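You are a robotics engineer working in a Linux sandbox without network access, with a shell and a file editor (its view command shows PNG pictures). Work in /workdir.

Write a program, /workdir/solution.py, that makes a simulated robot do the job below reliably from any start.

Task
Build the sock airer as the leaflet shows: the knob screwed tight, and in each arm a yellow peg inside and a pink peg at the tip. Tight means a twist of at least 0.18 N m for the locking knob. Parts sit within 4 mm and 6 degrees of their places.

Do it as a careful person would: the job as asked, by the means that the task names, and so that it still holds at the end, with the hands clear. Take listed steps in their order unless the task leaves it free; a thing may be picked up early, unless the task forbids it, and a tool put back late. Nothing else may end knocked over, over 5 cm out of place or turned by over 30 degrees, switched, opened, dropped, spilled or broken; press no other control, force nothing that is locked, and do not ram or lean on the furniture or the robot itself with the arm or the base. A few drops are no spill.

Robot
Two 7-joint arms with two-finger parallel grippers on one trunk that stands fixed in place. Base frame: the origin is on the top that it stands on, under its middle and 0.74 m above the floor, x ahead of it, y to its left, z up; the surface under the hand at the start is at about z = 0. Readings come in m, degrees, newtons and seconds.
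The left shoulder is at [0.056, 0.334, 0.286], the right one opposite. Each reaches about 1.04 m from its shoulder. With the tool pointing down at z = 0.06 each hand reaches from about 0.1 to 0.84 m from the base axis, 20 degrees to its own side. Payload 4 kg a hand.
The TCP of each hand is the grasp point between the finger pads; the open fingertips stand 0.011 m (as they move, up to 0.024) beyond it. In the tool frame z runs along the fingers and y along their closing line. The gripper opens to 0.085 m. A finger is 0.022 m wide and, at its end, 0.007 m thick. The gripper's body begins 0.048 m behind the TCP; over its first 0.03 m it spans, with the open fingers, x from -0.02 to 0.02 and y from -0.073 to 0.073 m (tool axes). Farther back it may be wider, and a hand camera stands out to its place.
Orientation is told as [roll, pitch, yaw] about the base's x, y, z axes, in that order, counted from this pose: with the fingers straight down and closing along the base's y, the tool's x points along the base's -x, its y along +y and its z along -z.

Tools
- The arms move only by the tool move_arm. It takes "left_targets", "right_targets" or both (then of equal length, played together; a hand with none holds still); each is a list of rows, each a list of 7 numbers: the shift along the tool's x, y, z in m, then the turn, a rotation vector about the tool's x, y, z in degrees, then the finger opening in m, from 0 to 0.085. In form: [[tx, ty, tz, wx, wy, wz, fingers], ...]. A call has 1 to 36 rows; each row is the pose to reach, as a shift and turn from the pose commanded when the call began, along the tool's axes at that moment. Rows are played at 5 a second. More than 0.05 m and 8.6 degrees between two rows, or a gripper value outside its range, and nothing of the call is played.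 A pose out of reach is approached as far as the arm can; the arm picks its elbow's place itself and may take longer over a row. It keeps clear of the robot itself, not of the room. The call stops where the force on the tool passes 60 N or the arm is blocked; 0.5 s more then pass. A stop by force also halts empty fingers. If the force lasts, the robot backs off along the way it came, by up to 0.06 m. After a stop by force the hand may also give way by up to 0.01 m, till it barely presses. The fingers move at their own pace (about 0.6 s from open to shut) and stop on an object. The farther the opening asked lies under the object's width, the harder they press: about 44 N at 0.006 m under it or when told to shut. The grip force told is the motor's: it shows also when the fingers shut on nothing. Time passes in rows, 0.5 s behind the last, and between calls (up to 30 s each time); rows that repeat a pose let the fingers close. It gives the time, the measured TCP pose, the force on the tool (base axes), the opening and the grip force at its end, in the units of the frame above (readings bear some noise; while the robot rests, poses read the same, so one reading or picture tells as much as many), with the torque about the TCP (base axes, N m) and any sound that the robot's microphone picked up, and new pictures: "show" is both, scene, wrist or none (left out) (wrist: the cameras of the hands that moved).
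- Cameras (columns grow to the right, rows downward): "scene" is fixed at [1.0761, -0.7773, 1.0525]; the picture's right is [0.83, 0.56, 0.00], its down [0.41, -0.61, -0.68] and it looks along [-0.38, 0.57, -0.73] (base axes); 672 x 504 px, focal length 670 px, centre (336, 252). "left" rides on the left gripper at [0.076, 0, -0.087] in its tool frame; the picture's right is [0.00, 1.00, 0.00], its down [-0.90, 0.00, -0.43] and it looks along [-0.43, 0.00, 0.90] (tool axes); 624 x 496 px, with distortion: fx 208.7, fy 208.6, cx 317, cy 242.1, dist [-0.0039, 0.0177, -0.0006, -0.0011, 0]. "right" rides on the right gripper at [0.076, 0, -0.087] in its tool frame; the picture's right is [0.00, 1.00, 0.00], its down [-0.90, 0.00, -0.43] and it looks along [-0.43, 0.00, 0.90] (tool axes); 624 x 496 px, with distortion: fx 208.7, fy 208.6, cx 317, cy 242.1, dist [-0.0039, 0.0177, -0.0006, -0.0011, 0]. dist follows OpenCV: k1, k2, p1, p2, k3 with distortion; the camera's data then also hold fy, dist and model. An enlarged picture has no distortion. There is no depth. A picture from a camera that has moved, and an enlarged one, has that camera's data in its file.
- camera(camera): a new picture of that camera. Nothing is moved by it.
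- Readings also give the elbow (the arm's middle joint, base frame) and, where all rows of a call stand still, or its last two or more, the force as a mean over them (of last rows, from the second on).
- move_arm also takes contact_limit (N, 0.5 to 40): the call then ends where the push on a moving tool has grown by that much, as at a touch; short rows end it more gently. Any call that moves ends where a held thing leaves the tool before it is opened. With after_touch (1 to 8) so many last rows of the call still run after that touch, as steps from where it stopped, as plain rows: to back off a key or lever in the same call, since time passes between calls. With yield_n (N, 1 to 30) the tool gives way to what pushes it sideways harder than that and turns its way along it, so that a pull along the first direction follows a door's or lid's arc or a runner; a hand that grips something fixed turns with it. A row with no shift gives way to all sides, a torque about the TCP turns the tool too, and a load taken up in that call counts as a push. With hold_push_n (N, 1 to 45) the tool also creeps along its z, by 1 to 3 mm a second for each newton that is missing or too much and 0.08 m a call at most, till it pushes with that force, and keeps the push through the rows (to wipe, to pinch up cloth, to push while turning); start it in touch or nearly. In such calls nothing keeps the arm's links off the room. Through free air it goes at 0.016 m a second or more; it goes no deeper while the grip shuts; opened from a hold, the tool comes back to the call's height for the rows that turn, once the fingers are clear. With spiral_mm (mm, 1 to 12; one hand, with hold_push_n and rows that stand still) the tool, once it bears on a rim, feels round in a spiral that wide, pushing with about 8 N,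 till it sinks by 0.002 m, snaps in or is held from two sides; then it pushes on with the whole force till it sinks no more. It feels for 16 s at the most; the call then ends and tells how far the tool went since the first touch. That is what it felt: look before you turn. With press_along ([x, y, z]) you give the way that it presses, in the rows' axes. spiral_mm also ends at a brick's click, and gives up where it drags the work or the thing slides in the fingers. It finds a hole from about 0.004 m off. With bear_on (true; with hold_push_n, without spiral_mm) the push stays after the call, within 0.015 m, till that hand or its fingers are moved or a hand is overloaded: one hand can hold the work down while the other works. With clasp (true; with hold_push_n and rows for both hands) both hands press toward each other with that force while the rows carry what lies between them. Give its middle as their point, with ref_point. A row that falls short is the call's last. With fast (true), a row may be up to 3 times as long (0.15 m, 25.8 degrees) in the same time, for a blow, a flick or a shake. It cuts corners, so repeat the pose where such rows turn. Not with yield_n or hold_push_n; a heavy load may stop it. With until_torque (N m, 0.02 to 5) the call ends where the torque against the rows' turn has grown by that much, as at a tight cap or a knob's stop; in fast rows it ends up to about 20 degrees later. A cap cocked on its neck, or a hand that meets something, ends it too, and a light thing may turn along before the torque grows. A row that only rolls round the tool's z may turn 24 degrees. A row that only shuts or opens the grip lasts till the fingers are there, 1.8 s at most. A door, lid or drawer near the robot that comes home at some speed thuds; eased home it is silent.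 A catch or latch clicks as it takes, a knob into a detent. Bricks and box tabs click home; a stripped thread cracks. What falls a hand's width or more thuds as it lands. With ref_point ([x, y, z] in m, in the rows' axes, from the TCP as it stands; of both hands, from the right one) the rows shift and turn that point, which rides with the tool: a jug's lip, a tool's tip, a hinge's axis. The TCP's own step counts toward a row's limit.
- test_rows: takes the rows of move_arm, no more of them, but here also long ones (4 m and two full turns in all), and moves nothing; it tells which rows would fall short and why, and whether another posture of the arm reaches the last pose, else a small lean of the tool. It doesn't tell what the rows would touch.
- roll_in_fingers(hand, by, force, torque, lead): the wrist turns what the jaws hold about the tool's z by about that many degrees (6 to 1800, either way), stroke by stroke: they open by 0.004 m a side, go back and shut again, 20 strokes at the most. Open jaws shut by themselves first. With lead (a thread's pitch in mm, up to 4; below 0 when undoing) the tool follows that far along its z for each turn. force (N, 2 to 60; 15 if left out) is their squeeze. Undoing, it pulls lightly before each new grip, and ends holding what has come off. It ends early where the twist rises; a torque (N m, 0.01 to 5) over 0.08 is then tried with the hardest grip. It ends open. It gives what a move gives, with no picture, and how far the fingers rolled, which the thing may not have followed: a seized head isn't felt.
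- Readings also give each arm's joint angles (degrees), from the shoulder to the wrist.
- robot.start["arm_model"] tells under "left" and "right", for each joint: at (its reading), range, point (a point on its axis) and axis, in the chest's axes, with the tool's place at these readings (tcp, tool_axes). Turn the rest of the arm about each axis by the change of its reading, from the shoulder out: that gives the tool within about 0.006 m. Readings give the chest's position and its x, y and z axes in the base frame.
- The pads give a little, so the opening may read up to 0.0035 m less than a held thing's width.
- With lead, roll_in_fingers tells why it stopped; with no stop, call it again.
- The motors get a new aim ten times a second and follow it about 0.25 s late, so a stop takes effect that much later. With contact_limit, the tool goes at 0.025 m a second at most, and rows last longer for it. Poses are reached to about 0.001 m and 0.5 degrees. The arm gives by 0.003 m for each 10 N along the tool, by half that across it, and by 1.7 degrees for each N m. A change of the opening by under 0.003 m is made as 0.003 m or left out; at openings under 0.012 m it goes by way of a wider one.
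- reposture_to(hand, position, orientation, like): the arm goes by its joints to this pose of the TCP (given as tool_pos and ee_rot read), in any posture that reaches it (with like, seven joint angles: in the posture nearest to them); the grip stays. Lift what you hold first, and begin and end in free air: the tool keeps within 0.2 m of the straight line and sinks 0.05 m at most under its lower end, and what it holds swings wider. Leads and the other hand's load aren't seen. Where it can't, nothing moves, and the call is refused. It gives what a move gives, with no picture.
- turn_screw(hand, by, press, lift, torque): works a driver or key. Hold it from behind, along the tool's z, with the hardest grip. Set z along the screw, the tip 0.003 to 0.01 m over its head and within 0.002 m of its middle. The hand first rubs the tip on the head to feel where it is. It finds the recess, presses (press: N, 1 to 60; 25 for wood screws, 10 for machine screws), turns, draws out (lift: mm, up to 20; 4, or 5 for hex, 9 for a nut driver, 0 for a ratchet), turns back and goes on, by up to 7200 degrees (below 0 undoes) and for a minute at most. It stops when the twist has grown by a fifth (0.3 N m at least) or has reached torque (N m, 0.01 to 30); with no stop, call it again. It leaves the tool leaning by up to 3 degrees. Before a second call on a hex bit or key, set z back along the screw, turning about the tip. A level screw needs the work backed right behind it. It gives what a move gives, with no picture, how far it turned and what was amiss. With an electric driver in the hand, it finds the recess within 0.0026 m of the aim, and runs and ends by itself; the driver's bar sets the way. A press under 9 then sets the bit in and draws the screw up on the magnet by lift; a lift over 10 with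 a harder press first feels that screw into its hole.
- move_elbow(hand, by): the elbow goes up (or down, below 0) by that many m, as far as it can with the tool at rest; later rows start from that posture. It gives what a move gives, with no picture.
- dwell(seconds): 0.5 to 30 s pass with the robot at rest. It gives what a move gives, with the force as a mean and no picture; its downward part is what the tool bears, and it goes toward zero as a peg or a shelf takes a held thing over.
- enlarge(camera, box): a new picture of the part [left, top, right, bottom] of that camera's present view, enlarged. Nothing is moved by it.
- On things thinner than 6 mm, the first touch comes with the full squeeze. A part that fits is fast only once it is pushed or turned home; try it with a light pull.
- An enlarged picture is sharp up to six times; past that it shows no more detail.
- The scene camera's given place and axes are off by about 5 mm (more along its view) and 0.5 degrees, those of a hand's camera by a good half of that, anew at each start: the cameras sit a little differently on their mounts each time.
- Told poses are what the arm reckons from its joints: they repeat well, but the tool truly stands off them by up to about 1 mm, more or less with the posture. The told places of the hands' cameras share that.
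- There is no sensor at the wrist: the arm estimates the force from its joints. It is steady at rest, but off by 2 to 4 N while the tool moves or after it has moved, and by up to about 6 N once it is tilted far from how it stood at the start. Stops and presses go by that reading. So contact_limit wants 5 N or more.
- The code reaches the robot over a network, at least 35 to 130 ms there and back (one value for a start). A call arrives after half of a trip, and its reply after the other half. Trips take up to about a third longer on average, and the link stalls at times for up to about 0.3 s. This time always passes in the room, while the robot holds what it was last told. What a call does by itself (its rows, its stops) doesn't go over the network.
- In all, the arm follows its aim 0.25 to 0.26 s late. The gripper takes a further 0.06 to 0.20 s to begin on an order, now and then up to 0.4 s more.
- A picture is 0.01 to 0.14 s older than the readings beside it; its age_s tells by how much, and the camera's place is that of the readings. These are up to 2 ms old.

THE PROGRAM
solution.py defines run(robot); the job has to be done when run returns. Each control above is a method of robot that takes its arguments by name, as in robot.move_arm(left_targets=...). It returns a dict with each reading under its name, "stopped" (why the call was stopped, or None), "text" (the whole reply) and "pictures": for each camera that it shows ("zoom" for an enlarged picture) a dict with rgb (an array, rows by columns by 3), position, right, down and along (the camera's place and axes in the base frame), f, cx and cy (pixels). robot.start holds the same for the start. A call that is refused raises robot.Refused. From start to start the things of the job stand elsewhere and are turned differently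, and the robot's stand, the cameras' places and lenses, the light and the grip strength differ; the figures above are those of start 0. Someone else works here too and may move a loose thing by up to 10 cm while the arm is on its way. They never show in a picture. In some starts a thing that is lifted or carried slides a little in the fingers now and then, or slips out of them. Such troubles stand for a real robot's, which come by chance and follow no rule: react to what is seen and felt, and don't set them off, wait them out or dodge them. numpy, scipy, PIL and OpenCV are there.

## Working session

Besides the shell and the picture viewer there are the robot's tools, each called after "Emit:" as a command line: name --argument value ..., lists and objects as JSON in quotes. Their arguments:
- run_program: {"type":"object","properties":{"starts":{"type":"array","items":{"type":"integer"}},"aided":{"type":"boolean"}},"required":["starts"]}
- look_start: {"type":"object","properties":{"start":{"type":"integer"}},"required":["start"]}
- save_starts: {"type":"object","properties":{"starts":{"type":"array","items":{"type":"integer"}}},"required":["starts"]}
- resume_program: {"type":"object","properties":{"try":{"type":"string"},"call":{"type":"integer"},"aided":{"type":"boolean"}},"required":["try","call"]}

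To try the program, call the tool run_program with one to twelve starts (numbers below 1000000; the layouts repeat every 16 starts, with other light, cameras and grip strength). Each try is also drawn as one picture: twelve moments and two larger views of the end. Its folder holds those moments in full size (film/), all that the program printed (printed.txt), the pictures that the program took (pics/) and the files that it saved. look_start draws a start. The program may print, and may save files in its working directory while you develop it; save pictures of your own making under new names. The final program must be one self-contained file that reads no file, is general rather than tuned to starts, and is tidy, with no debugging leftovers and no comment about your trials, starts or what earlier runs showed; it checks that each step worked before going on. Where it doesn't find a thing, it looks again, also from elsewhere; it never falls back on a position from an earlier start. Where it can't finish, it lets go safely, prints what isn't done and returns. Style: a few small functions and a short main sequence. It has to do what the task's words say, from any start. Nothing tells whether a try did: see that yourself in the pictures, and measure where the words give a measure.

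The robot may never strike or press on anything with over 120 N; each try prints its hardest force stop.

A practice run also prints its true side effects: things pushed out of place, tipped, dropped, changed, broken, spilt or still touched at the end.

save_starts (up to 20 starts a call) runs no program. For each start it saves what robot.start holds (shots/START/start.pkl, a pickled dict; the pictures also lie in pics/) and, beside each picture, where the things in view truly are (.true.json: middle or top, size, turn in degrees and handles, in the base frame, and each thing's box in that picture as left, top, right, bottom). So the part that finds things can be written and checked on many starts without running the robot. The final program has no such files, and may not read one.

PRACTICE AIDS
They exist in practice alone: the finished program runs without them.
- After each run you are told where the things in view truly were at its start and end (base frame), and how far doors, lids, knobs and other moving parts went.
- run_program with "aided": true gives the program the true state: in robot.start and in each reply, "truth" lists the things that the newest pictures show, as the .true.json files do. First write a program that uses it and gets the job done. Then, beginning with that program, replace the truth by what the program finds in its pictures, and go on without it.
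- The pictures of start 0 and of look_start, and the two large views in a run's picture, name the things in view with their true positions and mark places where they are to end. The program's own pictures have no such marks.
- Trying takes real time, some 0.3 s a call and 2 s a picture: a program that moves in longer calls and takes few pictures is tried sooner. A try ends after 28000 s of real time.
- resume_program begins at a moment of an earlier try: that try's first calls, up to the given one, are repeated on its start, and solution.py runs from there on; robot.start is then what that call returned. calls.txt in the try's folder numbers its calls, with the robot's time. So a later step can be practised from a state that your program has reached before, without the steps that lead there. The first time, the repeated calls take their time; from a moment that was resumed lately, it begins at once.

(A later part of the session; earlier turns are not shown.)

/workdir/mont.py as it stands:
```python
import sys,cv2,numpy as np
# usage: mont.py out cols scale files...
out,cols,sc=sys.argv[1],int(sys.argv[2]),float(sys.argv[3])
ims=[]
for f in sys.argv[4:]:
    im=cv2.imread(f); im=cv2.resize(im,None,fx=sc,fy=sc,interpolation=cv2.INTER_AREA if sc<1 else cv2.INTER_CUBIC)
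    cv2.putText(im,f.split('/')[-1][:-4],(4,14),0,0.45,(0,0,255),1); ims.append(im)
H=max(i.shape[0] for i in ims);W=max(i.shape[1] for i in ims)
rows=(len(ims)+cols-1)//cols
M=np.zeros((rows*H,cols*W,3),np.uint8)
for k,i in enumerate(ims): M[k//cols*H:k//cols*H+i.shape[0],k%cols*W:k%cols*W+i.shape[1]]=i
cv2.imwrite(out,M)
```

Emit:
run_program --starts '[179,180,181,182,183,184,185,186,187,188,189,190]'

```text
start 179: the program ran to its end; ended at 1437 s after 951 calls; force stops 0; side effects: none; picture: runs/042_start179/film.png
truly, at the start (base frame, m): airer stand middle [0.544, -0.061, 0.077], turned -42.0 degrees; airer hub middle [0.445, 0.195, 0.017], turned 90.0 degrees; airer arm middle [0.636, -0.382, 0.015], turned -93.0 degrees; yellow sock peg middle [0.615, 0.179, 0.029], turned 90.0 degrees; pink sock peg middle [0.615, 0.223, 0.029], turned 90.0 degrees; airer arm middle [0.583, -0.32, 0.023], turned 92.0 degrees; yellow sock peg middle [0.615, 0.267, 0.029], turned 90.0 degrees; pink sock peg middle [0.615, 0.311, 0.029], turned 90.0 degrees; airer arm middle [0.537, -0.322, 0.023], turned 92.0 degrees; yellow sock peg middle [0.57, 0.223, 0.029], turned 90.0 degrees; pink sock peg middle [0.578, 0.1, 0.024], turned -88.0 degrees; airer arm middle [0.491, -0.324, 0.023], turned 92.0 degrees; yellow sock peg middle [0.57, 0.311, 0.029], turned 90.0 degrees; pink sock peg middle [0.57, 0.267, 0.029], turned 90.0 degrees; airer arm middle [0.445, -0.326, 0.023], turned 92.0 degrees; yellow sock peg middle [0.53, 0.095, 0.024], turned -159.0 degrees
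truly, at the end (base frame, m): airer stand middle [0.542, -0.063, 0.077], turned -42.0 degrees; airer hub middle [0.542, -0.063, 0.118], turned 79.0 degrees; airer arm middle [0.487, -0.014, 0.125], turned 139.0 degrees; yellow sock peg middle [0.611, -0.04, 0.132], turned 18.0 degrees; pink sock peg middle [0.52, -0.176, 0.132], turned 79.0 degrees; airer arm middle [0.473, -0.087, 0.125], turned -161.0 degrees; yellow sock peg middle [0.488, -0.015, 0.132], turned 138.0 degrees; pink sock peg middle [0.651, -0.026, 0.132], turned 19.0 degrees; airer arm middle [0.528, -0.135, 0.125], turned -101.0 degrees; yellow sock peg middle [0.556, 0.009, 0.133], turned -100.0 degrees; pink sock peg middle [0.629, -0.139, 0.132], turned 138.0 degrees; airer arm middle [0.598, -0.111, 0.125], turned -41.0 degrees; yellow sock peg middle [0.473, -0.086, 0.132], turned 19.0 degrees; pink sock peg middle [0.433, -0.1, 0.132], turned 17.0 degrees; airer arm middle [0.556, 0.009, 0.125], turned 79.0 degrees; yellow sock peg middle [0.597, -0.111, 0.132], turned -43.0 degrees
Looking again: the fingers did not get the part.
The airer is built.

start 180: the program ran to its end; ended at 1119 s after 773 calls; force stops 0; side effects: none; picture: runs/042_start180/film.png
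truly, at the start (base frame, m): airer stand middle [0.5, -0.073, 0.077], turned -46.0 degrees; airer hub middle [0.395, 0.195, 0.017], turned 90.0 degrees; airer arm middle [0.588, -0.358, 0.023], turned 94.0 degrees; yellow sock peg middle [0.565, 0.179, 0.029], turned 90.0 degrees; pink sock peg middle [0.565, 0.223, 0.029], turned 90.0 degrees; airer arm middle [0.542, -0.362, 0.023], turned 94.0 degrees; yellow sock peg middle [0.565, 0.267, 0.029], turned 90.0 degrees; pink sock peg middle [0.429, 0.422, 0.024], turned -180.0 degrees; airer arm middle [0.496, -0.365, 0.023], turned 94.0 degrees; yellow sock peg middle [0.52, 0.223, 0.029], turned 90.0 degrees; pink sock peg middle [0.52, 0.179, 0.029], turned 90.0 degrees; airer arm middle [0.451, -0.368, 0.023], turned 94.0 degrees; yellow sock peg middle [0.495, 0.411, 0.024], turned -108.0 degrees; pink sock peg middle [0.52, 0.267, 0.029], turned 90.0 degrees; airer arm middle [0.405, -0.371, 0.023], turned 94.0 degrees; yellow sock peg middle [0.475, 0.179, 0.029], turned 90.0 degrees
truly, at the end (base frame, m): airer stand middle [0.499, -0.073, 0.077], turned -46.0 degrees; airer hub middle [0.5, -0.073, 0.118], turned 14.0 degrees; airer arm middle [0.519, -0.002, 0.125], turned 75.0 degrees; yellow sock peg middle [0.429, -0.092, 0.133], turned -166.0 degrees; pink sock peg middle [0.42, 0.01, 0.132], turned -46.0 degrees; airer arm middle [0.449, -0.02, 0.125], turned 134.0 degrees; yellow sock peg middle [0.449, -0.02, 0.132], turned -46.0 degrees; pink sock peg middle [0.53, 0.039, 0.133], turned 76.0 degrees; airer arm middle [0.479, -0.144, 0.125], turned -106.0 degrees; yellow sock peg middle [0.519, -0.002, 0.132], turned -106.0 degrees; pink sock peg middle [0.468, -0.184, 0.132], turned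 73.0 degrees; airer arm middle [0.571, -0.055, 0.125], turned 14.0 degrees; yellow sock peg middle [0.571, -0.055, 0.132], turned -166.0 degrees; pink sock peg middle [0.611, -0.044, 0.132], turned 14.0 degrees; airer arm middle [0.551, -0.125, 0.125], turned -46.0 degrees; yellow sock peg middle [0.48, -0.143, 0.132], turned 74.0 degrees
The airer is built.

start 181: the program ran to its end; ended at 1210 s after 816 calls; force stops 0; side effects: none; picture: runs/042_start181/film.png
truly, at the start (base frame, m): airer stand middle [0.473, -0.14, 0.077], turned -24.0 degrees; airer hub middle [0.445, 0.145, 0.017], turned 90.0 degrees; airer arm middle [0.629, -0.398, 0.023], turned 84.0 degrees; yellow sock peg middle [0.615, 0.129, 0.029], turned 90.0 degrees; pink sock peg middle [0.615, 0.173, 0.029], turned 90.0 degrees; airer arm middle [0.583, -0.393, 0.023], turned 84.0 degrees; yellow sock peg middle [0.615, 0.217, 0.029], turned 90.0 degrees; pink sock peg middle [0.61, 0.322, 0.024], turned 33.0 degrees; airer arm middle [0.537, -0.387, 0.023], turned 84.0 degrees; yellow sock peg middle [0.57, 0.173, 0.029], turned 90.0 degrees; pink sock peg middle [0.57, 0.129, 0.029], turned 90.0 degrees; airer arm middle [0.482, -0.443, 0.02], turned 96.0 degrees; yellow sock peg middle [0.57, 0.261, 0.029], turned 90.0 degrees; pink sock peg middle [0.57, 0.217, 0.029], turned 90.0 degrees; airer arm middle [0.446, -0.377, 0.023], turned 84.0 degrees; yellow sock peg middle [0.53, 0.093, 0.028], turned 169.0 degrees
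truly, at the end (base frame, m): airer stand middle [0.473, -0.14, 0.077], turned -24.0 degrees; airer hub middle [0.474, -0.14, 0.118], turned 36.0 degrees; airer arm middle [0.533, -0.097, 0.125], turned 36.0 degrees; yellow sock peg middle [0.533, -0.097, 0.132], turned 36.0 degrees; pink sock peg middle [0.461, -0.026, 0.132], turned -84.0 degrees; airer arm middle [0.465, -0.067, 0.125], turned 96.0 degrees; yellow sock peg middle [0.415, -0.184, 0.132], turned -143.0 degrees; pink sock peg middle [0.381, -0.209, 0.132], turned 37.0 degrees; airer arm middle [0.415, -0.184, 0.125], turned -143.0 degrees; yellow sock peg middle [0.465, -0.068, 0.132], turned 96.0 degrees; pink sock peg middle [0.579, -0.187, 0.132], turned 157.0 degrees; airer arm middle [0.483, -0.213, 0.125], turned -82.0 degrees; yellow sock peg middle [0.407, -0.111, 0.133], turned 156.0 degrees; pink sock peg middle [0.369, -0.094, 0.132], turned 156.0 degrees; airer arm middle [0.407, -0.111, 0.125], turned 156.0 degrees; yellow sock peg middle [0.541, -0.17, 0.132], turned 156.0 degrees
The airer is built.

start 182: the program ran to its end; ended at 1219 s after 821 calls; force stops 0; side effects: none; picture: runs/042_start182/film.png
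truly, at the start (base frame, m): airer stand middle [0.488, -0.054, 0.077], turned -13.0 degrees; airer hub middle [0.445, 0.195, 0.017], turned 90.0 degrees; airer arm middle [0.638, -0.302, 0.023], turned 96.0 degrees; yellow sock peg middle [0.613, 0.119, 0.024], turned 126.0 degrees; pink sock peg middle [0.615, 0.223, 0.029], turned 90.0 degrees; airer arm middle [0.617, -0.404, 0.008], turned -85.0 degrees; yellow sock peg middle [0.615, 0.267, 0.029], turned 90.0 degrees; pink sock peg middle [0.615, 0.311, 0.029], turned 90.0 degrees; airer arm middle [0.547, -0.312, 0.023], turned 96.0 degrees; yellow sock peg middle [0.57, 0.223, 0.029], turned 90.0 degrees; pink sock peg middle [0.57, 0.179, 0.029], turned 90.0 degrees; airer arm middle [0.495, -0.298, 0.023], turned -90.0 degrees; yellow sock peg middle [0.57, 0.311, 0.029], turned 90.0 degrees; pink sock peg middle [0.57, 0.267, 0.029], turned 90.0 degrees; airer arm middle [0.456, -0.322, 0.023], turned 96.0 degrees; yellow sock peg middle [0.561, 0.084, 0.024], turned 119.0 degrees
truly, at the end (base frame, m): airer stand middle [0.487, -0.055, 0.077], turned -14.0 degrees; airer hub middle [0.487, -0.055, 0.118], turned -74.0 degrees; airer arm middle [0.538, -0.002, 0.125], turned 46.0 degrees; yellow sock peg middle [0.538, -0.003, 0.132], turned 48.0 degrees; pink sock peg middle [0.375, -0.028, 0.133], turned 166.0 degrees; airer arm middle [0.436, -0.108, 0.125], turned -134.0 degrees; yellow sock peg middle [0.416, -0.038, 0.132], turned 166.0 degrees; pink sock peg middle [0.519, -0.166, 0.133], turned -73.0 degrees; airer arm middle [0.466, 0.015, 0.126], turned 106.0 degrees; yellow sock peg middle [0.436, -0.108, 0.133], turned -135.0 degrees; pink sock peg middle [0.455, 0.055, 0.133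], turned 107.0 degrees; airer arm middle [0.507, -0.126, 0.125], turned -74.0 degrees; yellow sock peg middle [0.507, -0.126, 0.133], turned -74.0 degrees; pink sock peg middle [0.599, -0.083, 0.132], turned 166.0 degrees; airer arm middle [0.416, -0.038, 0.125], turned 166.0 degrees; yellow sock peg middle [0.558, -0.073, 0.133], turned 164.0 degrees
The airer is built.

start 183: the program ran to its end; ended at 1273 s after 812 calls; force stops 0; side effects: none; picture: runs/042_start183/film.png
truly, at the start (base frame, m): airer stand middle [0.403, -0.011, 0.077], turned -164.0 degrees; airer hub middle [0.212, 0.134, 0.017], turned 135.0 degrees; airer arm middle [0.732, -0.113, 0.023], turned 143.0 degrees; yellow sock peg middle [0.344, 0.243, 0.029], turned 135.0 degrees; pink sock peg middle [0.312, 0.274, 0.029], turned 135.0 degrees; airer arm middle [0.705, -0.149, 0.023], turned 143.0 degrees; yellow sock peg middle [0.281, 0.306, 0.029], turned 135.0 degrees; pink sock peg middle [0.25, 0.337, 0.029], turned 135.0 degrees; airer arm middle [0.677, -0.186, 0.023], turned 143.0 degrees; yellow sock peg middle [0.281, 0.243, 0.029], turned 135.0 degrees; pink sock peg middle [0.317, 0.165, 0.028], turned 153.0 degrees; airer arm middle [0.57, -0.175, 0.017], turned -128.0 degrees; yellow sock peg middle [0.204, 0.346, 0.028], turned -156.0 degrees; pink sock peg middle [0.25, 0.274, 0.029], turned 135.0 degrees; airer arm middle [0.622, -0.26, 0.023], turned 143.0 degrees; yellow sock peg middle [0.308, 0.119, 0.024], turned -47.0 degrees
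truly, at the end (base frame, m): airer stand middle [0.403, -0.012, 0.077], turned -163.0 degrees; airer hub middle [0.403, -0.012, 0.118], turned -43.0 degrees; airer arm middle [0.389, -0.084, 0.125], turned -101.0 degrees; yellow sock peg middle [0.389, -0.083, 0.132], turned -102.0 degrees; pink sock peg middle [0.513, 0.024, 0.132], turned -162.0 degrees; airer arm middle [0.349, 0.038, 0.125], turned 138.0 degrees; yellow sock peg middle [0.418, 0.06, 0.132], turned -102.0 degrees; pink sock peg middle [0.426, 0.101, 0.132], turned -101.0 degrees; airer arm middle [0.473, 0.011, 0.125], turned 18.0 degrees; yellow sock peg middle [0.473, 0.011, 0.132], turned 18.0 degrees; pink sock peg middle [0.489, -0.089, 0.132], turned -43.0 degrees; airer arm middle [0.333, -0.034, 0.125], turned -162.0 degrees; yellow sock peg middle [0.35, 0.038, 0.132], turned -42.0 degrees; pink sock peg middle [0.38, -0.124, 0.132], turned -103.0 degrees; airer arm middle [0.418, 0.06, 0.125], turned 79.0 degrees; yellow sock peg middle [0.458, -0.061, 0.132], turned -42.0 degrees
The airer is built.

start 184: the program ran to its end; ended at 1367 s after 938 calls; force stops 0; side effects: none; picture: runs/042_start184/film.png
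truly, at the start (base frame, m): airer stand middle [0.441, -0.004, 0.077], turned -121.0 degrees; airer hub middle [0.212, 0.134, 0.017], turned 135.0 degrees; airer arm middle [0.72, -0.163, 0.01], turned 45.0 degrees; yellow sock peg middle [0.374, 0.162, 0.024], turned 153.0 degrees; pink sock peg middle [0.312, 0.274, 0.029], turned 135.0 degrees; airer arm middle [0.622, -0.123, 0.01], turned -116.0 degrees; yellow sock peg middle [0.281, 0.306, 0.029], turned 135.0 degrees; pink sock peg middle [0.25, 0.337, 0.029], turned 135.0 degrees; airer arm middle [0.694, -0.231, 0.023], turned 136.0 degrees; yellow sock peg middle [0.281, 0.243, 0.029], turned 135.0 degrees; pink sock peg middle [0.338, 0.188, 0.028], turned -140.0 degrees; airer arm middle [0.643, -0.241, 0.023], turned 135.0 degrees; yellow sock peg middle [0.187, 0.32, 0.028], turned -79.0 degrees; pink sock peg middle [0.25, 0.274, 0.029], turned 135.0 degrees; airer arm middle [0.61, -0.273, 0.023], turned 135.0 degrees; yellow sock peg middle [0.303, 0.084, 0.024], turned 87.0 degrees
truly, at the end (base frame, m): airer stand middle [0.441, -0.004, 0.077], turned -121.0 degrees; airer hub middle [0.442, -0.004, 0.118], turned 59.0 degrees; airer arm middle [0.477, -0.069, 0.126], turned -62.0 degrees; yellow sock peg middle [0.477, -0.068, 0.132], turned -61.0 degrees; pink sock peg middle [0.384, -0.103, 0.132], turned -121.0 degrees; airer arm middle [0.405, -0.067, 0.125], turned -120.0 degrees; yellow sock peg middle [0.369, -0.004, 0.132], turned -1.0 degrees; pink sock peg middle [0.327, -0.004, 0.132], turned -178.0 degrees; airer arm middle [0.406, 0.061, 0.125], turned 119.0 degrees; yellow sock peg middle [0.479, 0.059, 0.132], turned 59.0 degrees; pink sock peg middle [0.501, 0.095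, 0.132], turned -120.0 degrees; airer arm middle [0.515, -0.005, 0.125], turned -1.0 degrees; yellow sock peg middle [0.406, 0.06, 0.132], turned 118.0 degrees; pink sock peg middle [0.557, -0.006, 0.132], turned 180.0 degrees; airer arm middle [0.368, -0.004, 0.125], turned -179.0 degrees; yellow sock peg middle [0.515, -0.005, 0.132], turned -2.0 degrees
Looking again: the fingers did not get the part.
Looking again: the fingers did not get the part.
The airer is built.

start 185: the simulator could not run this start; take another

start 186: the program ran to its end; ended at 1331 s after 881 calls; force stops 0; side effects: none; picture: runs/042_start186/film.png
truly, at the start (base frame, m): airer stand middle [0.506, -0.084, 0.077], turned 21.0 degrees; airer hub middle [0.445, 0.195, 0.017], turned 90.0 degrees; airer arm middle [0.639, -0.352, 0.023], turned 99.0 degrees; yellow sock peg middle [0.615, 0.179, 0.029], turned 90.0 degrees; pink sock peg middle [0.615, 0.223, 0.029], turned 90.0 degrees; airer arm middle [0.594, -0.359, 0.023], turned 99.0 degrees; yellow sock peg middle [0.615, 0.267, 0.029], turned 90.0 degrees; pink sock peg middle [0.615, 0.311, 0.029], turned 90.0 degrees; airer arm middle [0.52, -0.299, 0.02], turned -171.0 degrees; yellow sock peg middle [0.57, 0.223, 0.029], turned 90.0 degrees; pink sock peg middle [0.567, 0.088, 0.024], turned 124.0 degrees; airer arm middle [0.503, -0.374, 0.023], turned 99.0 degrees; yellow sock peg middle [0.57, 0.311, 0.029], turned 90.0 degrees; pink sock peg middle [0.57, 0.267, 0.029], turned 90.0 degrees; airer arm middle [0.457, -0.382, 0.023], turned 99.0 degrees; yellow sock peg middle [0.525, 0.179, 0.029], turned 90.0 degrees
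truly, at the end (base frame, m): airer stand middle [0.505, -0.084, 0.077], turned 20.0 degrees; airer hub middle [0.505, -0.083, 0.118], turned 80.0 degrees; airer arm middle [0.562, -0.131, 0.125], turned -40.0 degrees; yellow sock peg middle [0.449, -0.037, 0.132], turned 141.0 degrees; pink sock peg middle [0.525, 0.03, 0.133], turned -99.0 degrees; airer arm middle [0.449, -0.037, 0.126], turned 140.0 degrees; yellow sock peg middle [0.518, -0.011, 0.132], turned 82.0 degrees; pink sock peg middle [0.485, -0.197, 0.133], turned -100.0 degrees; airer arm middle [0.437, -0.109, 0.126], turned -160.0 degrees; yellow sock peg middle [0.574, -0.059, 0.133], turned 20.0 degrees; pink sock peg middle [0.594, -0.157, 0.132], turned -41.0 degrees; airer arm middle [0.493, -0.156, 0.125], turned -100.0 degrees; yellow sock peg middle [0.493, -0.156, 0.133], turned 80.0 degrees; pink sock peg middle [0.417, -0.01, 0.133], turned 140.0 degrees; airer arm middle [0.574, -0.058, 0.125], turned 20.0 degrees; yellow sock peg middle [0.561, -0.13, 0.132], turned -40.0 degrees
The airer is built.

start 187: the program ran to its end; ended at 1413 s after 917 calls; force stops 0; side effects: none; picture: runs/042_start187/film.png
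truly, at the start (base frame, m): airer stand middle [0.52, -0.084, 0.077], turned -84.0 degrees; airer hub middle [0.445, 0.145, 0.017], turned 90.0 degrees; airer arm middle [0.628, -0.403, 0.023], turned 96.0 degrees; yellow sock peg middle [0.615, 0.129, 0.029], turned 90.0 degrees; pink sock peg middle [0.615, 0.173, 0.029], turned 90.0 degrees; airer arm middle [0.557, -0.312, 0.008], turned -19.0 degrees; yellow sock peg middle [0.615, 0.217, 0.029], turned 90.0 degrees; pink sock peg middle [0.615, 0.261, 0.029], turned 90.0 degrees; airer arm middle [0.542, -0.442, 0.023], turned -70.0 degrees; yellow sock peg middle [0.57, 0.173, 0.029], turned 90.0 degrees; pink sock peg middle [0.57, 0.129, 0.029], turned 90.0 degrees; airer arm middle [0.49, -0.418, 0.023], turned 96.0 degrees; yellow sock peg middle [0.57, 0.261, 0.029], turned 90.0 degrees; pink sock peg middle [0.57, 0.217, 0.029], turned 90.0 degrees; airer arm middle [0.445, -0.422, 0.023], turned 96.0 degrees; yellow sock peg middle [0.489, 0.026, 0.005], turned 176.0 degrees
truly, at the end (base frame, m): airer stand middle [0.52, -0.084, 0.077], turned -84.0 degrees; airer hub middle [0.52, -0.084, 0.118], turned -24.0 degrees; airer arm middle [0.587, -0.114, 0.125], turned -24.0 degrees; yellow sock peg middle [0.453, -0.053, 0.133], turned 156.0 degrees; pink sock peg middle [0.415, -0.036, 0.133], turned 155.0 degrees; airer arm middle [0.453, -0.053, 0.125], turned 156.0 degrees; yellow sock peg middle [0.512, -0.011, 0.132], turned -84.0 degrees; pink sock peg middle [0.429, -0.154, 0.132], turned -143.0 degrees; airer arm middle [0.512, -0.011, 0.125], turned 96.0 degrees; yellow sock peg middle [0.462, -0.128, 0.132], turned 37.0 degrees; pink sock peg middle [0.614, -0.017, 0.132], turned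 34.0 degrees; airer arm middle [0.528, -0.157, 0.125], turned -84.0 degrees; yellow sock peg middle [0.58, -0.041, 0.132], turned 36.0 degrees; pink sock peg middle [0.533, -0.198, 0.132], turned -84.0 degrees; airer arm middle [0.462, -0.128, 0.125], turned -142.0 degrees; yellow sock peg middle [0.528, -0.156, 0.132], turned 96.0 degrees
Looking again: the part slipped out of the fingers.
Looking again: the yellow peg is not where it was.
The airer is built.

start 188: the program ran to its end; ended at 1239 s after 778 calls; force stops 0; side effects: none; picture: runs/042_start188/film.png
truly, at the start (base frame, m): airer stand middle [0.505, -0.126, 0.077], turned 137.0 degrees; airer hub middle [0.452, 0.119, 0.017], turned -126.0 degrees; airer arm middle [0.636, -0.363, 0.023], turned 99.0 degrees; yellow sock peg middle [0.615, 0.129, 0.029], turned 90.0 degrees; pink sock peg middle [0.615, 0.173, 0.029], turned 90.0 degrees; airer arm middle [0.591, -0.371, 0.023], turned 99.0 degrees; yellow sock peg middle [0.615, 0.217, 0.029], turned 90.0 degrees; pink sock peg middle [0.608, 0.371, 0.024], turned -70.0 degrees; airer arm middle [0.545, -0.378, 0.023], turned 99.0 degrees; yellow sock peg middle [0.57, 0.173, 0.029], turned 90.0 degrees; pink sock peg middle [0.57, 0.129, 0.029], turned 90.0 degrees; airer arm middle [0.502, -0.254, 0.01], turned 4.0 degrees; yellow sock peg middle [0.556, 0.369, 0.024], turned -77.0 degrees; pink sock peg middle [0.57, 0.217, 0.029], turned 90.0 degrees; airer arm middle [0.455, -0.392, 0.023], turned 99.0 degrees; yellow sock peg middle [0.523, 0.095, 0.028], turned 121.0 degrees
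truly, at the end (base frame, m): airer stand middle [0.5, -0.125, 0.077], turned 133.0 degrees; airer hub middle [0.5, -0.125, 0.118], turned 74.0 degrees; airer arm middle [0.572, -0.108, 0.125], turned 14.0 degrees; yellow sock peg middle [0.572, -0.108, 0.132], turned -166.0 degrees; pink sock peg middle [0.471, -0.237, 0.132], turned -105.0 degrees; airer arm middle [0.521, -0.054, 0.125], turned 74.0 degrees; yellow sock peg middle [0.45, -0.072, 0.132], turned 134.0 degrees; pink sock peg middle [0.533, -0.015, 0.132], turned -106.0 degrees; airer arm middle [0.481, -0.196, 0.125], turned -105.0 degrees; yellow sock peg middle [0.482, -0.196, 0.132], turned -106.0 degrees; pink sock peg middle [0.422, -0.042, 0.132], turned -47.0 degrees; airer arm middle [0.429, -0.142, 0.126], turned -167.0 degrees; yellow sock peg middle [0.429, -0.142, 0.132], turned 13.0 degrees; pink sock peg middle [0.581, -0.208, 0.132], turned 134.0 degrees; airer arm middle [0.552, -0.178, 0.125], turned -46.0 degrees; yellow sock peg middle [0.552, -0.178, 0.132], turned 134.0 degrees
The airer is built.

start 189: the program ran to its end; ended at 1234 s after 838 calls; force stops 0; side effects: none; picture: runs/042_start189/film.png
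truly, at the start (base frame, m): airer stand middle [0.409, -0.019, 0.077], turned 15.0 degrees; airer hub middle [0.147, 0.392, 0.013], turned 161.0 degrees; airer arm middle [0.741, -0.129, 0.022], turned -58.0 degrees; yellow sock peg middle [0.344, 0.243, 0.029], turned 135.0 degrees; pink sock peg middle [0.313, 0.274, 0.029], turned 135.0 degrees; airer arm middle [0.661, -0.014, 0.01], turned 30.0 degrees; yellow sock peg middle [0.281, 0.305, 0.029], turned 135.0 degrees; pink sock peg middle [0.25, 0.337, 0.029], turned 135.0 degrees; airer arm middle [0.662, -0.168, 0.023], turned 130.0 degrees; yellow sock peg middle [0.281, 0.243, 0.029], turned 135.0 degrees; pink sock peg middle [0.378, 0.156, 0.024], turned -167.0 degrees; airer arm middle [0.627, -0.198, 0.023], turned 130.0 degrees; yellow sock peg middle [0.218, 0.305, 0.029], turned 135.0 degrees; pink sock peg middle [0.25, 0.274, 0.029], turned 135.0 degrees; airer arm middle [0.592, -0.228, 0.023], turned 130.0 degrees; yellow sock peg middle [0.305, 0.093, 0.024], turned -172.0 degrees
truly, at the end (base frame, m): airer stand middle [0.409, -0.02, 0.077], turned 15.0 degrees; airer hub middle [0.409, -0.02, 0.118], turned 15.0 degrees; airer arm middle [0.39, -0.091, 0.125], turned -105.0 degrees; yellow sock peg middle [0.479, -0.001, 0.132], turned -164.0 degrees; pink sock peg middle [0.298, -0.052, 0.132], turned 16.0 degrees; airer arm middle [0.338, -0.04, 0.125], turned -163.0 degrees; yellow sock peg middle [0.338, -0.04, 0.134], turned 16.0 degrees; pink sock peg middle [0.327, 0.061, 0.132], turned 135.0 degrees; airer arm middle [0.461, -0.072, 0.125], turned -45.0 degrees; yellow sock peg middle [0.461, -0.072, 0.132], turned 135.0 degrees; pink sock peg middle [0.49, -0.101,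 0.132], turned 134.0 degrees; airer arm middle [0.427, 0.052, 0.125], turned 75.0 degrees; yellow sock peg middle [0.427, 0.051, 0.132], turned -105.0 degrees; pink sock peg middle [0.52, 0.011, 0.132], turned -165.0 degrees; airer arm middle [0.357, 0.032, 0.125], turned 135.0 degrees; yellow sock peg middle [0.357, 0.032, 0.132], turned 135.0 degrees
Looking again: the part slipped out of the fingers.
The airer is built.

start 190: the program ran to its end; ended at 1157 s after 772 calls; force stops 0; side effects: none; picture: runs/042_start190/film.png
truly, at the start (base frame, m): airer stand middle [0.478, 0.037, 0.077], turned 107.0 degrees; airer hub middle [0.156, 0.4, 0.013], turned -153.0 degrees; airer arm middle [0.751, -0.132, 0.023], turned 133.0 degrees; yellow sock peg middle [0.373, 0.187, 0.024], turned 80.0 degrees; pink sock peg middle [0.312, 0.274, 0.029], turned 135.0 degrees; airer arm middle [0.718, -0.164, 0.023], turned 133.0 degrees; yellow sock peg middle [0.281, 0.306, 0.029], turned 135.0 degrees; pink sock peg middle [0.25, 0.337, 0.029], turned 135.0 degrees; airer arm middle [0.684, -0.195, 0.023], turned 133.0 degrees; yellow sock peg middle [0.281, 0.243, 0.029], turned 135.0 degrees; pink sock peg middle [0.334, 0.15, 0.024], turned 119.0 degrees; airer arm middle [0.65, -0.226, 0.023], turned 133.0 degrees; yellow sock peg middle [0.218, 0.305, 0.029], turned 135.0 degrees; pink sock peg middle [0.25, 0.274, 0.029], turned 135.0 degrees; airer arm middle [0.617, -0.258, 0.023], turned 133.0 degrees; yellow sock peg middle [0.27, 0.143, 0.028], turned 101.0 degrees
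truly, at the end (base frame, m): airer stand middle [0.477, 0.037, 0.077], turned 106.0 degrees; airer hub middle [0.477, 0.038, 0.118], turned 45.0 degrees; airer arm middle [0.425, -0.014, 0.126], turned -135.0 degrees; yellow sock peg middle [0.495, -0.033, 0.132], turned -75.0 degrees; pink sock peg middle [0.447, 0.149, 0.132], turned -74.0 degrees; airer arm middle [0.406, 0.057, 0.125], turned 164.0 degrees; yellow sock peg middle [0.425, -0.014, 0.132], turned 45.0 degrees; pink sock peg middle [0.559, 0.119, 0.132], turned 45.0 degrees; airer arm middle [0.458, 0.109, 0.125], turned 105.0 degrees; yellow sock peg middle [0.548, 0.019, 0.132], turned -15.0 degrees; pink sock peg middle [0.588, 0.008, 0.132], turned 164.0 degrees; airer arm middle [0.495, -0.033, 0.125], turned -75.0 degrees; yellow sock peg middle [0.458, 0.109, 0.132], turned 105.0 degrees; pink sock peg middle [0.506, -0.073, 0.132], turned -75.0 degrees; airer arm middle [0.529, 0.09, 0.125], turned 45.0 degrees; yellow sock peg middle [0.529, 0.09, 0.132], turned 45.0 degrees
The airer is built.
```

```bash
cd /workdir && cat tmp/ends.py; ls runs/042_start179 runs/042_start179/film | head -40; python3 tmp/ends.py 042 179 180 181 182 && cp tmp/a.png tmp/e1.png; python3 tmp/ends.py 042 183 184 186 187 && cp tmp/a.png tmp/e2.png; python3 tmp/ends.py 042 188 189 190 && cp tmp/a.png tmp/e3.png; cmp solution.py tmp/solution_042.py
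```

```text
# usage: ends.py RUN starts... -> tmp/a.png: last overhead review and the airer in the last scene picture
import glob,json,sys,cv2,numpy as np
tiles=[]
for s in sys.argv[2:]:
    d=f'runs/{sys.argv[1]}_start{s}'
    z=sorted(glob.glob(d+'/pics/*_zoom.json'),key=lambda f:int(f.split('/')[-1].split('_')[0]))
    f=next(f for f in z[::-1] if 350<json.load(open(f))['f']<600 and json.load(open(f))['position'][2]>0.33)
    a=cv2.imread(f[:-4]+'png'); a=cv2.resize(a,(400,318),interpolation=cv2.INTER_AREA)
    b=cv2.resize(cv2.imread(sorted(glob.glob(d+'/film/*'))[-1]),(400,300),interpolation=cv2.INTER_AREA)
    t=np.vstack([a,b]); cv2.putText(t,f'{s} {f.split("/")[-1][:4]} of {z[-1].split("/")[-1][:4]}',(4,16),0,0.55,(0,0,255),2); tiles.append(t)
while len(tiles)%4: tiles.append(tiles[0]*0)
cv2.imwrite('tmp/a.png',np.vstack([np.hstack(tiles[i:i+4]) for i in range(0,len(tiles),4)]))
runs/042_start179:
calls.txt
film
film.png
pics
printed.txt
solution.py

runs/042_start179/film:
00_0s.png
01_37s.png
02_88s.png
03_141s.png
04_200s.png
05_278s.png
06_393s.png
07_664s.png
08_889s.png
09_1094s.png
10_1281s.png
11_1437s.png
```

View /workdir/tmp/e1.png

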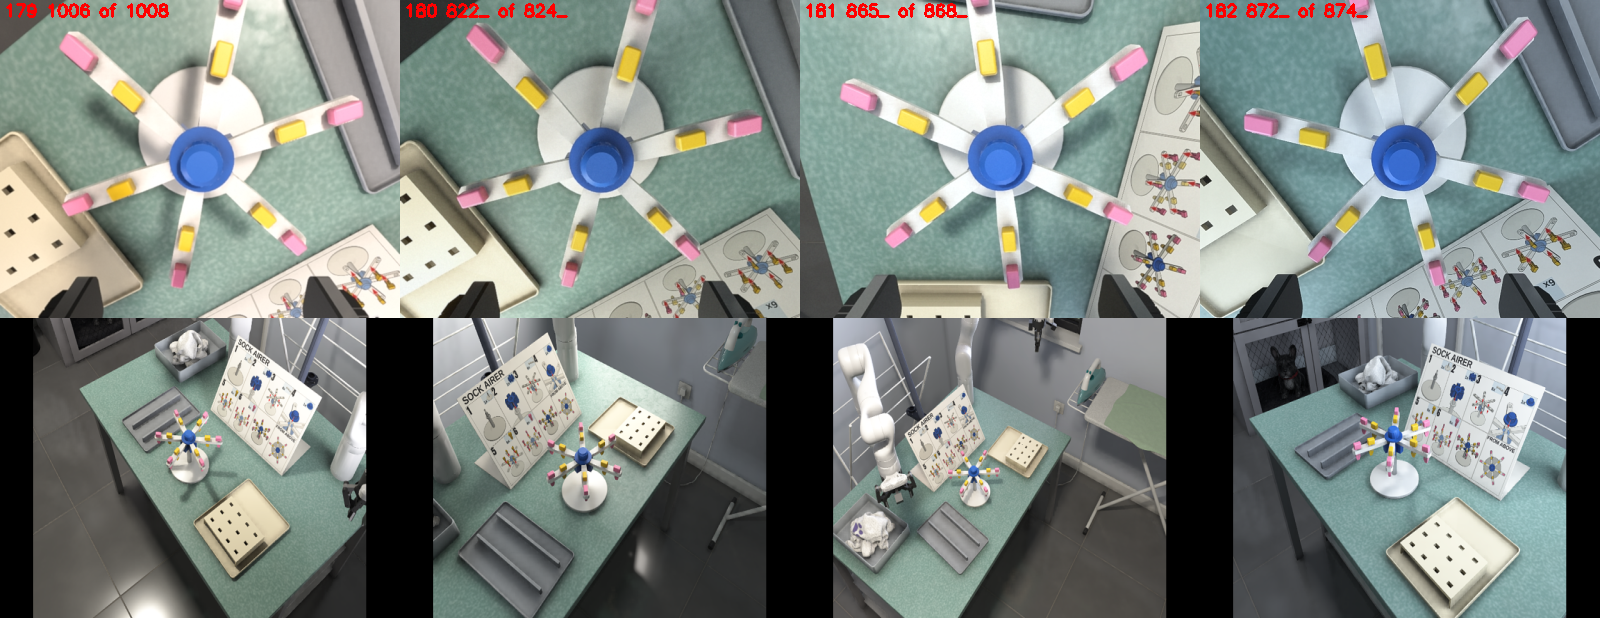

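View /workdir/tmp/e2.png

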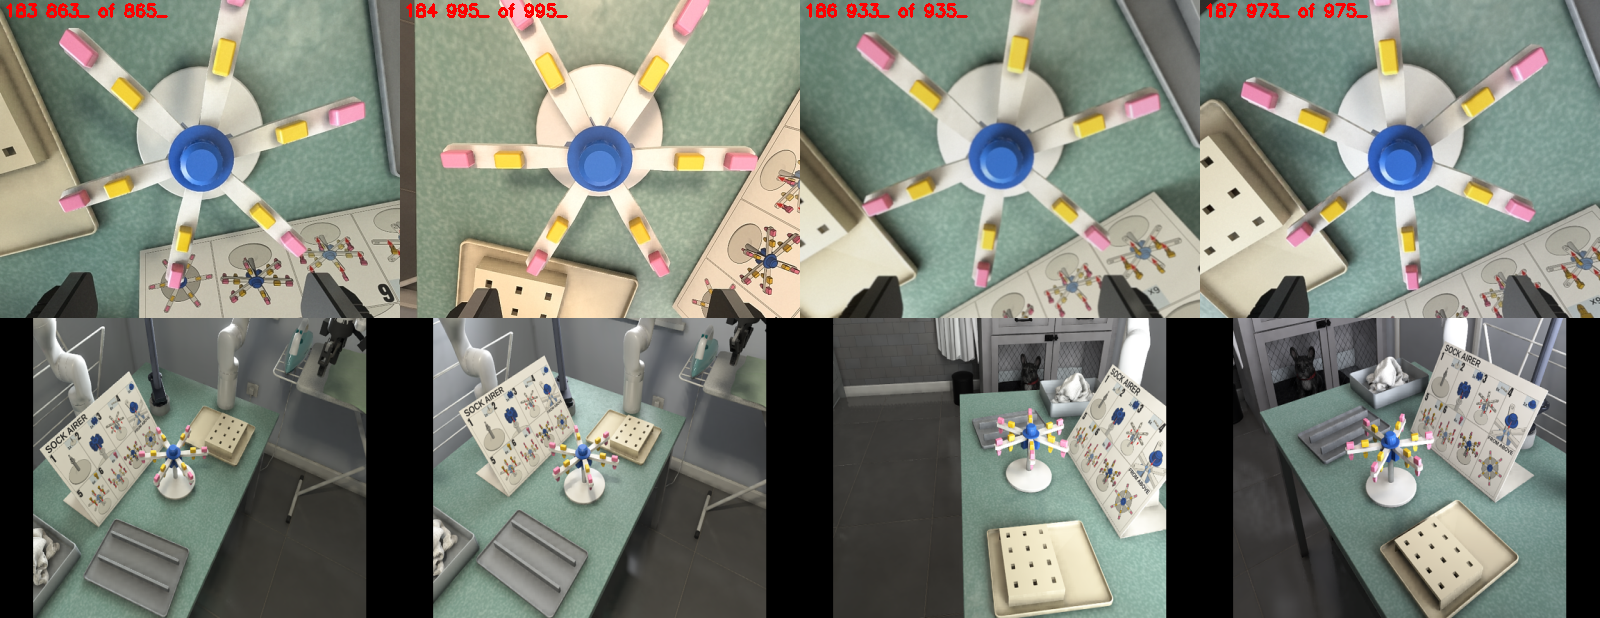

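View /workdir/tmp/e3.png

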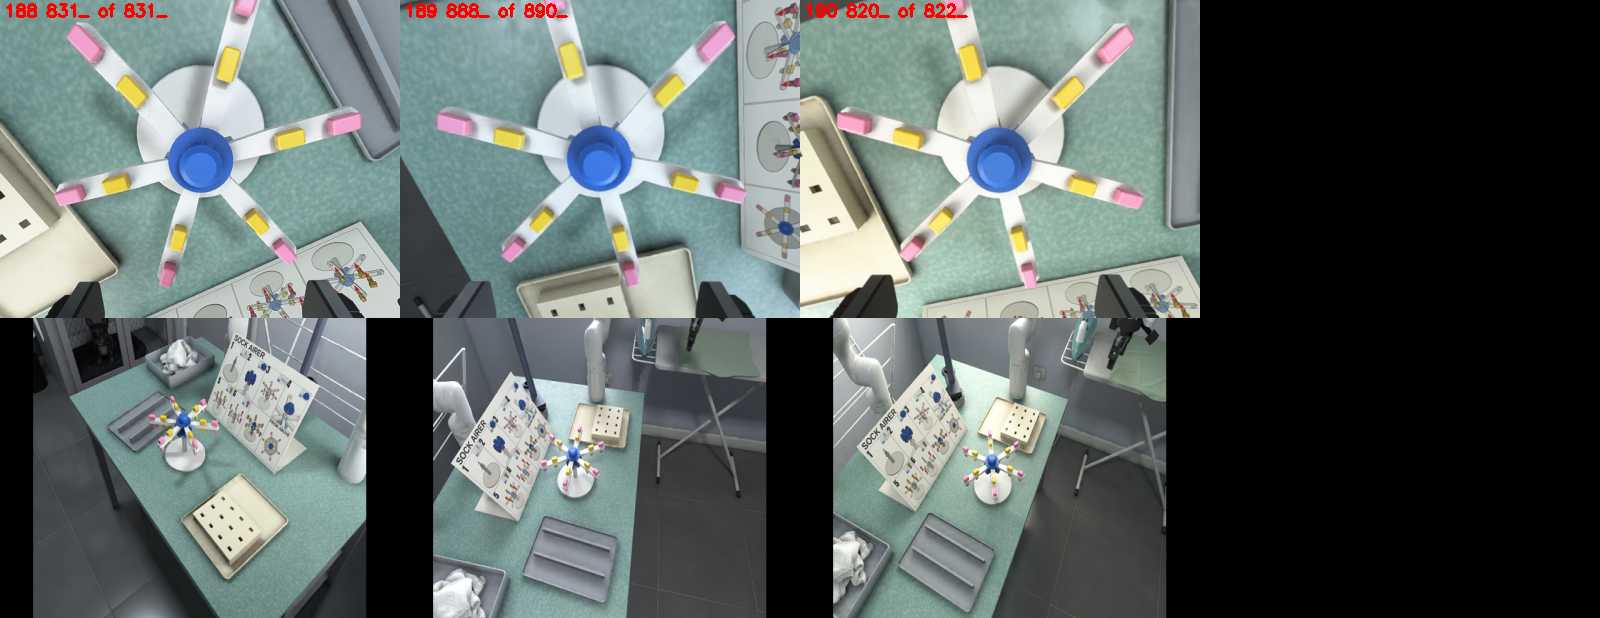

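```bash
cd /workdir && head -5 runs/042_start187/calls.txt | cut -c1-250; for s in 179 180 181 182 183 184 186 187 188 189 190; do echo "== $s"; grep -n roll_in runs/042_start$s/calls.txt | cut -c1-220; done; cat tmp/before_trouble.py; cat runs/042_start187/printed.txt
```

```text
1 6.3 s move_arm
2 11.7 s move_arm
3 11.8 s enlarge
4 13.9 s move_arm
5 14.0 s enlarge
== 179
359:359 539.0 s roll_in_fingers
360:360 599.5 s roll_in_fingers
361:361 663.9 s roll_in_fingers
362:362 675.7 s roll_in_fingers
377:377 718.4 s roll_in_fingers
407:407 789.7 s roll_in_fingers
408:408 801.5 s roll_in_fingers
== 180
305:305 452.8 s roll_in_fingers
306:306 512.6 s roll_in_fingers
307:307 579.5 s roll_in_fingers
308:308 591.3 s roll_in_fingers
== 181
306:306 465.8 s roll_in_fingers
307:307 525.1 s roll_in_fingers
308:308 577.2 s roll_in_fingers
309:309 589.0 s roll_in_fingers
== 182
308:308 483.5 s roll_in_fingers
309:309 544.0 s roll_in_fingers
310:310 610.1 s roll_in_fingers
311:311 621.6 s roll_in_fingers
== 183
334:334 561.1 s roll_in_fingers
335:335 623.6 s roll_in_fingers
336:336 692.9 s roll_in_fingers
337:337 704.8 s roll_in_fingers
== 184
444:444 688.9 s roll_in_fingers
445:445 748.6 s roll_in_fingers
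446:446 786.8 s roll_in_fingers
447:447 789.2 s roll_in_fingers
448:448 791.2 s roll_in_fingers
449:449 793.3 s roll_in_fingers
462:462 847.2 s roll_in_fingers
463:463 859.3 s roll_in_fingers
== 186
337:337 507.0 s roll_in_fingers
338:338 566.3 s roll_in_fingers
339:339 631.8 s roll_in_fingers
340:340 643.6 s roll_in_fingers
355:355 687.1 s roll_in_fingers
387:387 750.3 s roll_in_fingers
388:388 762.0 s roll_in_fingers
== 187
360:360 550.6 s roll_in_fingers
361:361 610.5 s roll_in_fingers
362:362 677.3 s roll_in_fingers
363:363 689.0 s roll_in_fingers
== 188
331:331 548.0 s roll_in_fingers
332:332 607.8 s roll_in_fingers
333:333 671.0 s roll_in_fingers
334:334 682.7 s roll_in_fingers
== 189
390:390 616.7 s roll_in_fingers
391:391 677.2 s roll_in_fingers
392:392 729.8 s roll_in_fingers
393:393 741.6 s roll_in_fingers
== 190
306:306 480.8 s roll_in_fingers
307:307 540.6 s roll_in_fingers
308:308 607.6 s roll_in_fingers
309:309 619.4 s roll_in_fingers
# usage: before_trouble.py RUN n  -> lists the close pictures before each new look round the table
import glob,json,sys
d=f'runs/{sys.argv[1]}'; n=int(sys.argv[2])
en=[c for c in (l.split() for l in open(d+'/calls.txt')) if c[-1]=='enlarge']
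z=sorted(glob.glob(d+'/pics/*_zoom.json'),key=lambda f:int(f.split('/')[-1].split('_')[0]))
J=[json.load(open(f)) for f in z]; wide=[j['f']<230 and j['position'][2]>0.43 for j in J]
for i in range(6,len(J)-5):
    if all(wide[i:i+6]) and not wide[i-1]:
        print('look round at',en[i][:2],file=sys.stderr); print(*[f[:-4]+'png' for f in z[i-n:i]])
Looking again: the part slipped out of the fingers.
Looking again: the yellow peg is not where it was.
The airer is built.
```

View /workdir/runs/042_start187/film.png

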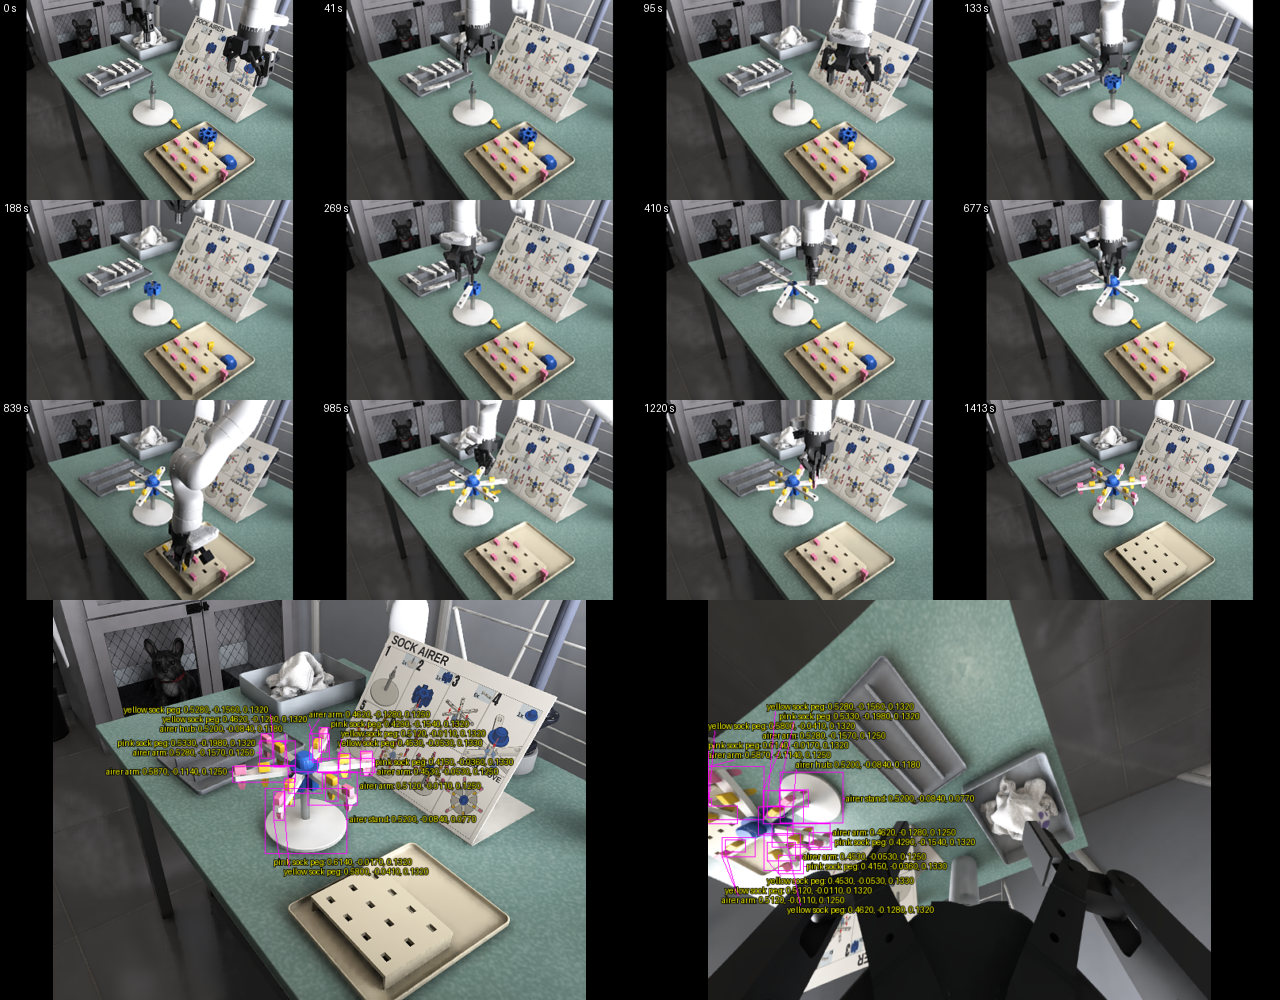

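```bash
cd /workdir && python3 mont.py tmp/a.png 6 0.4 $(python3 tmp/before_trouble.py 042_start187 3) $(python3 tmp/before_trouble.py 042_start189 3) $(python3 tmp/before_trouble.py 042_start179 3) $(python3 tmp/before_trouble.py 042_start184 3)
```

```text
look round at ['104', '175.6']
look round at ['588', '992.9']
look round at ['141', '230.4']
look round at ['198', '277.8']
look round at ['128', '202.7']
look round at ['247', '351.5']
```

View /workdir/tmp/a.png

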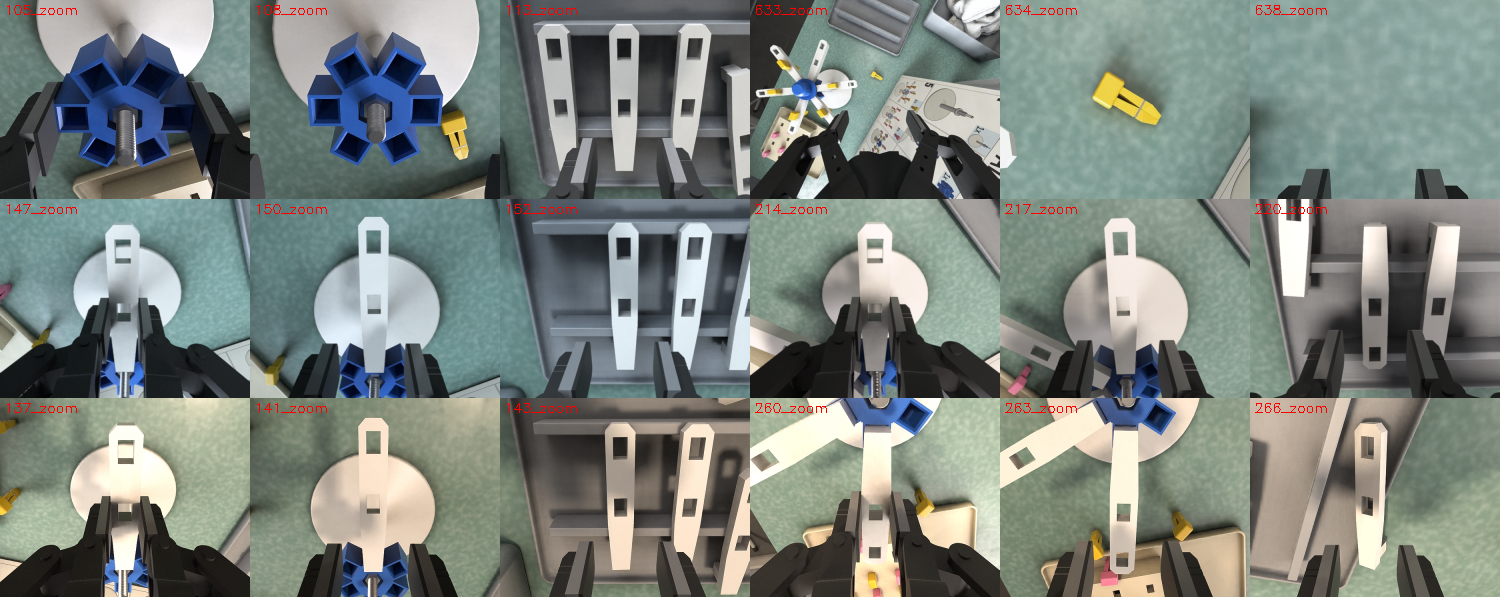

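```bash
cd /workdir && python3 mont.py tmp/a.png 8 0.3 $(ls runs/042_start187/pics/*_zoom.png | awk -F'[/_]' '{n=$(NF-1)+0; if (n>=570 && n<=690) print}' | head -48)
```

```text
(no output)
```

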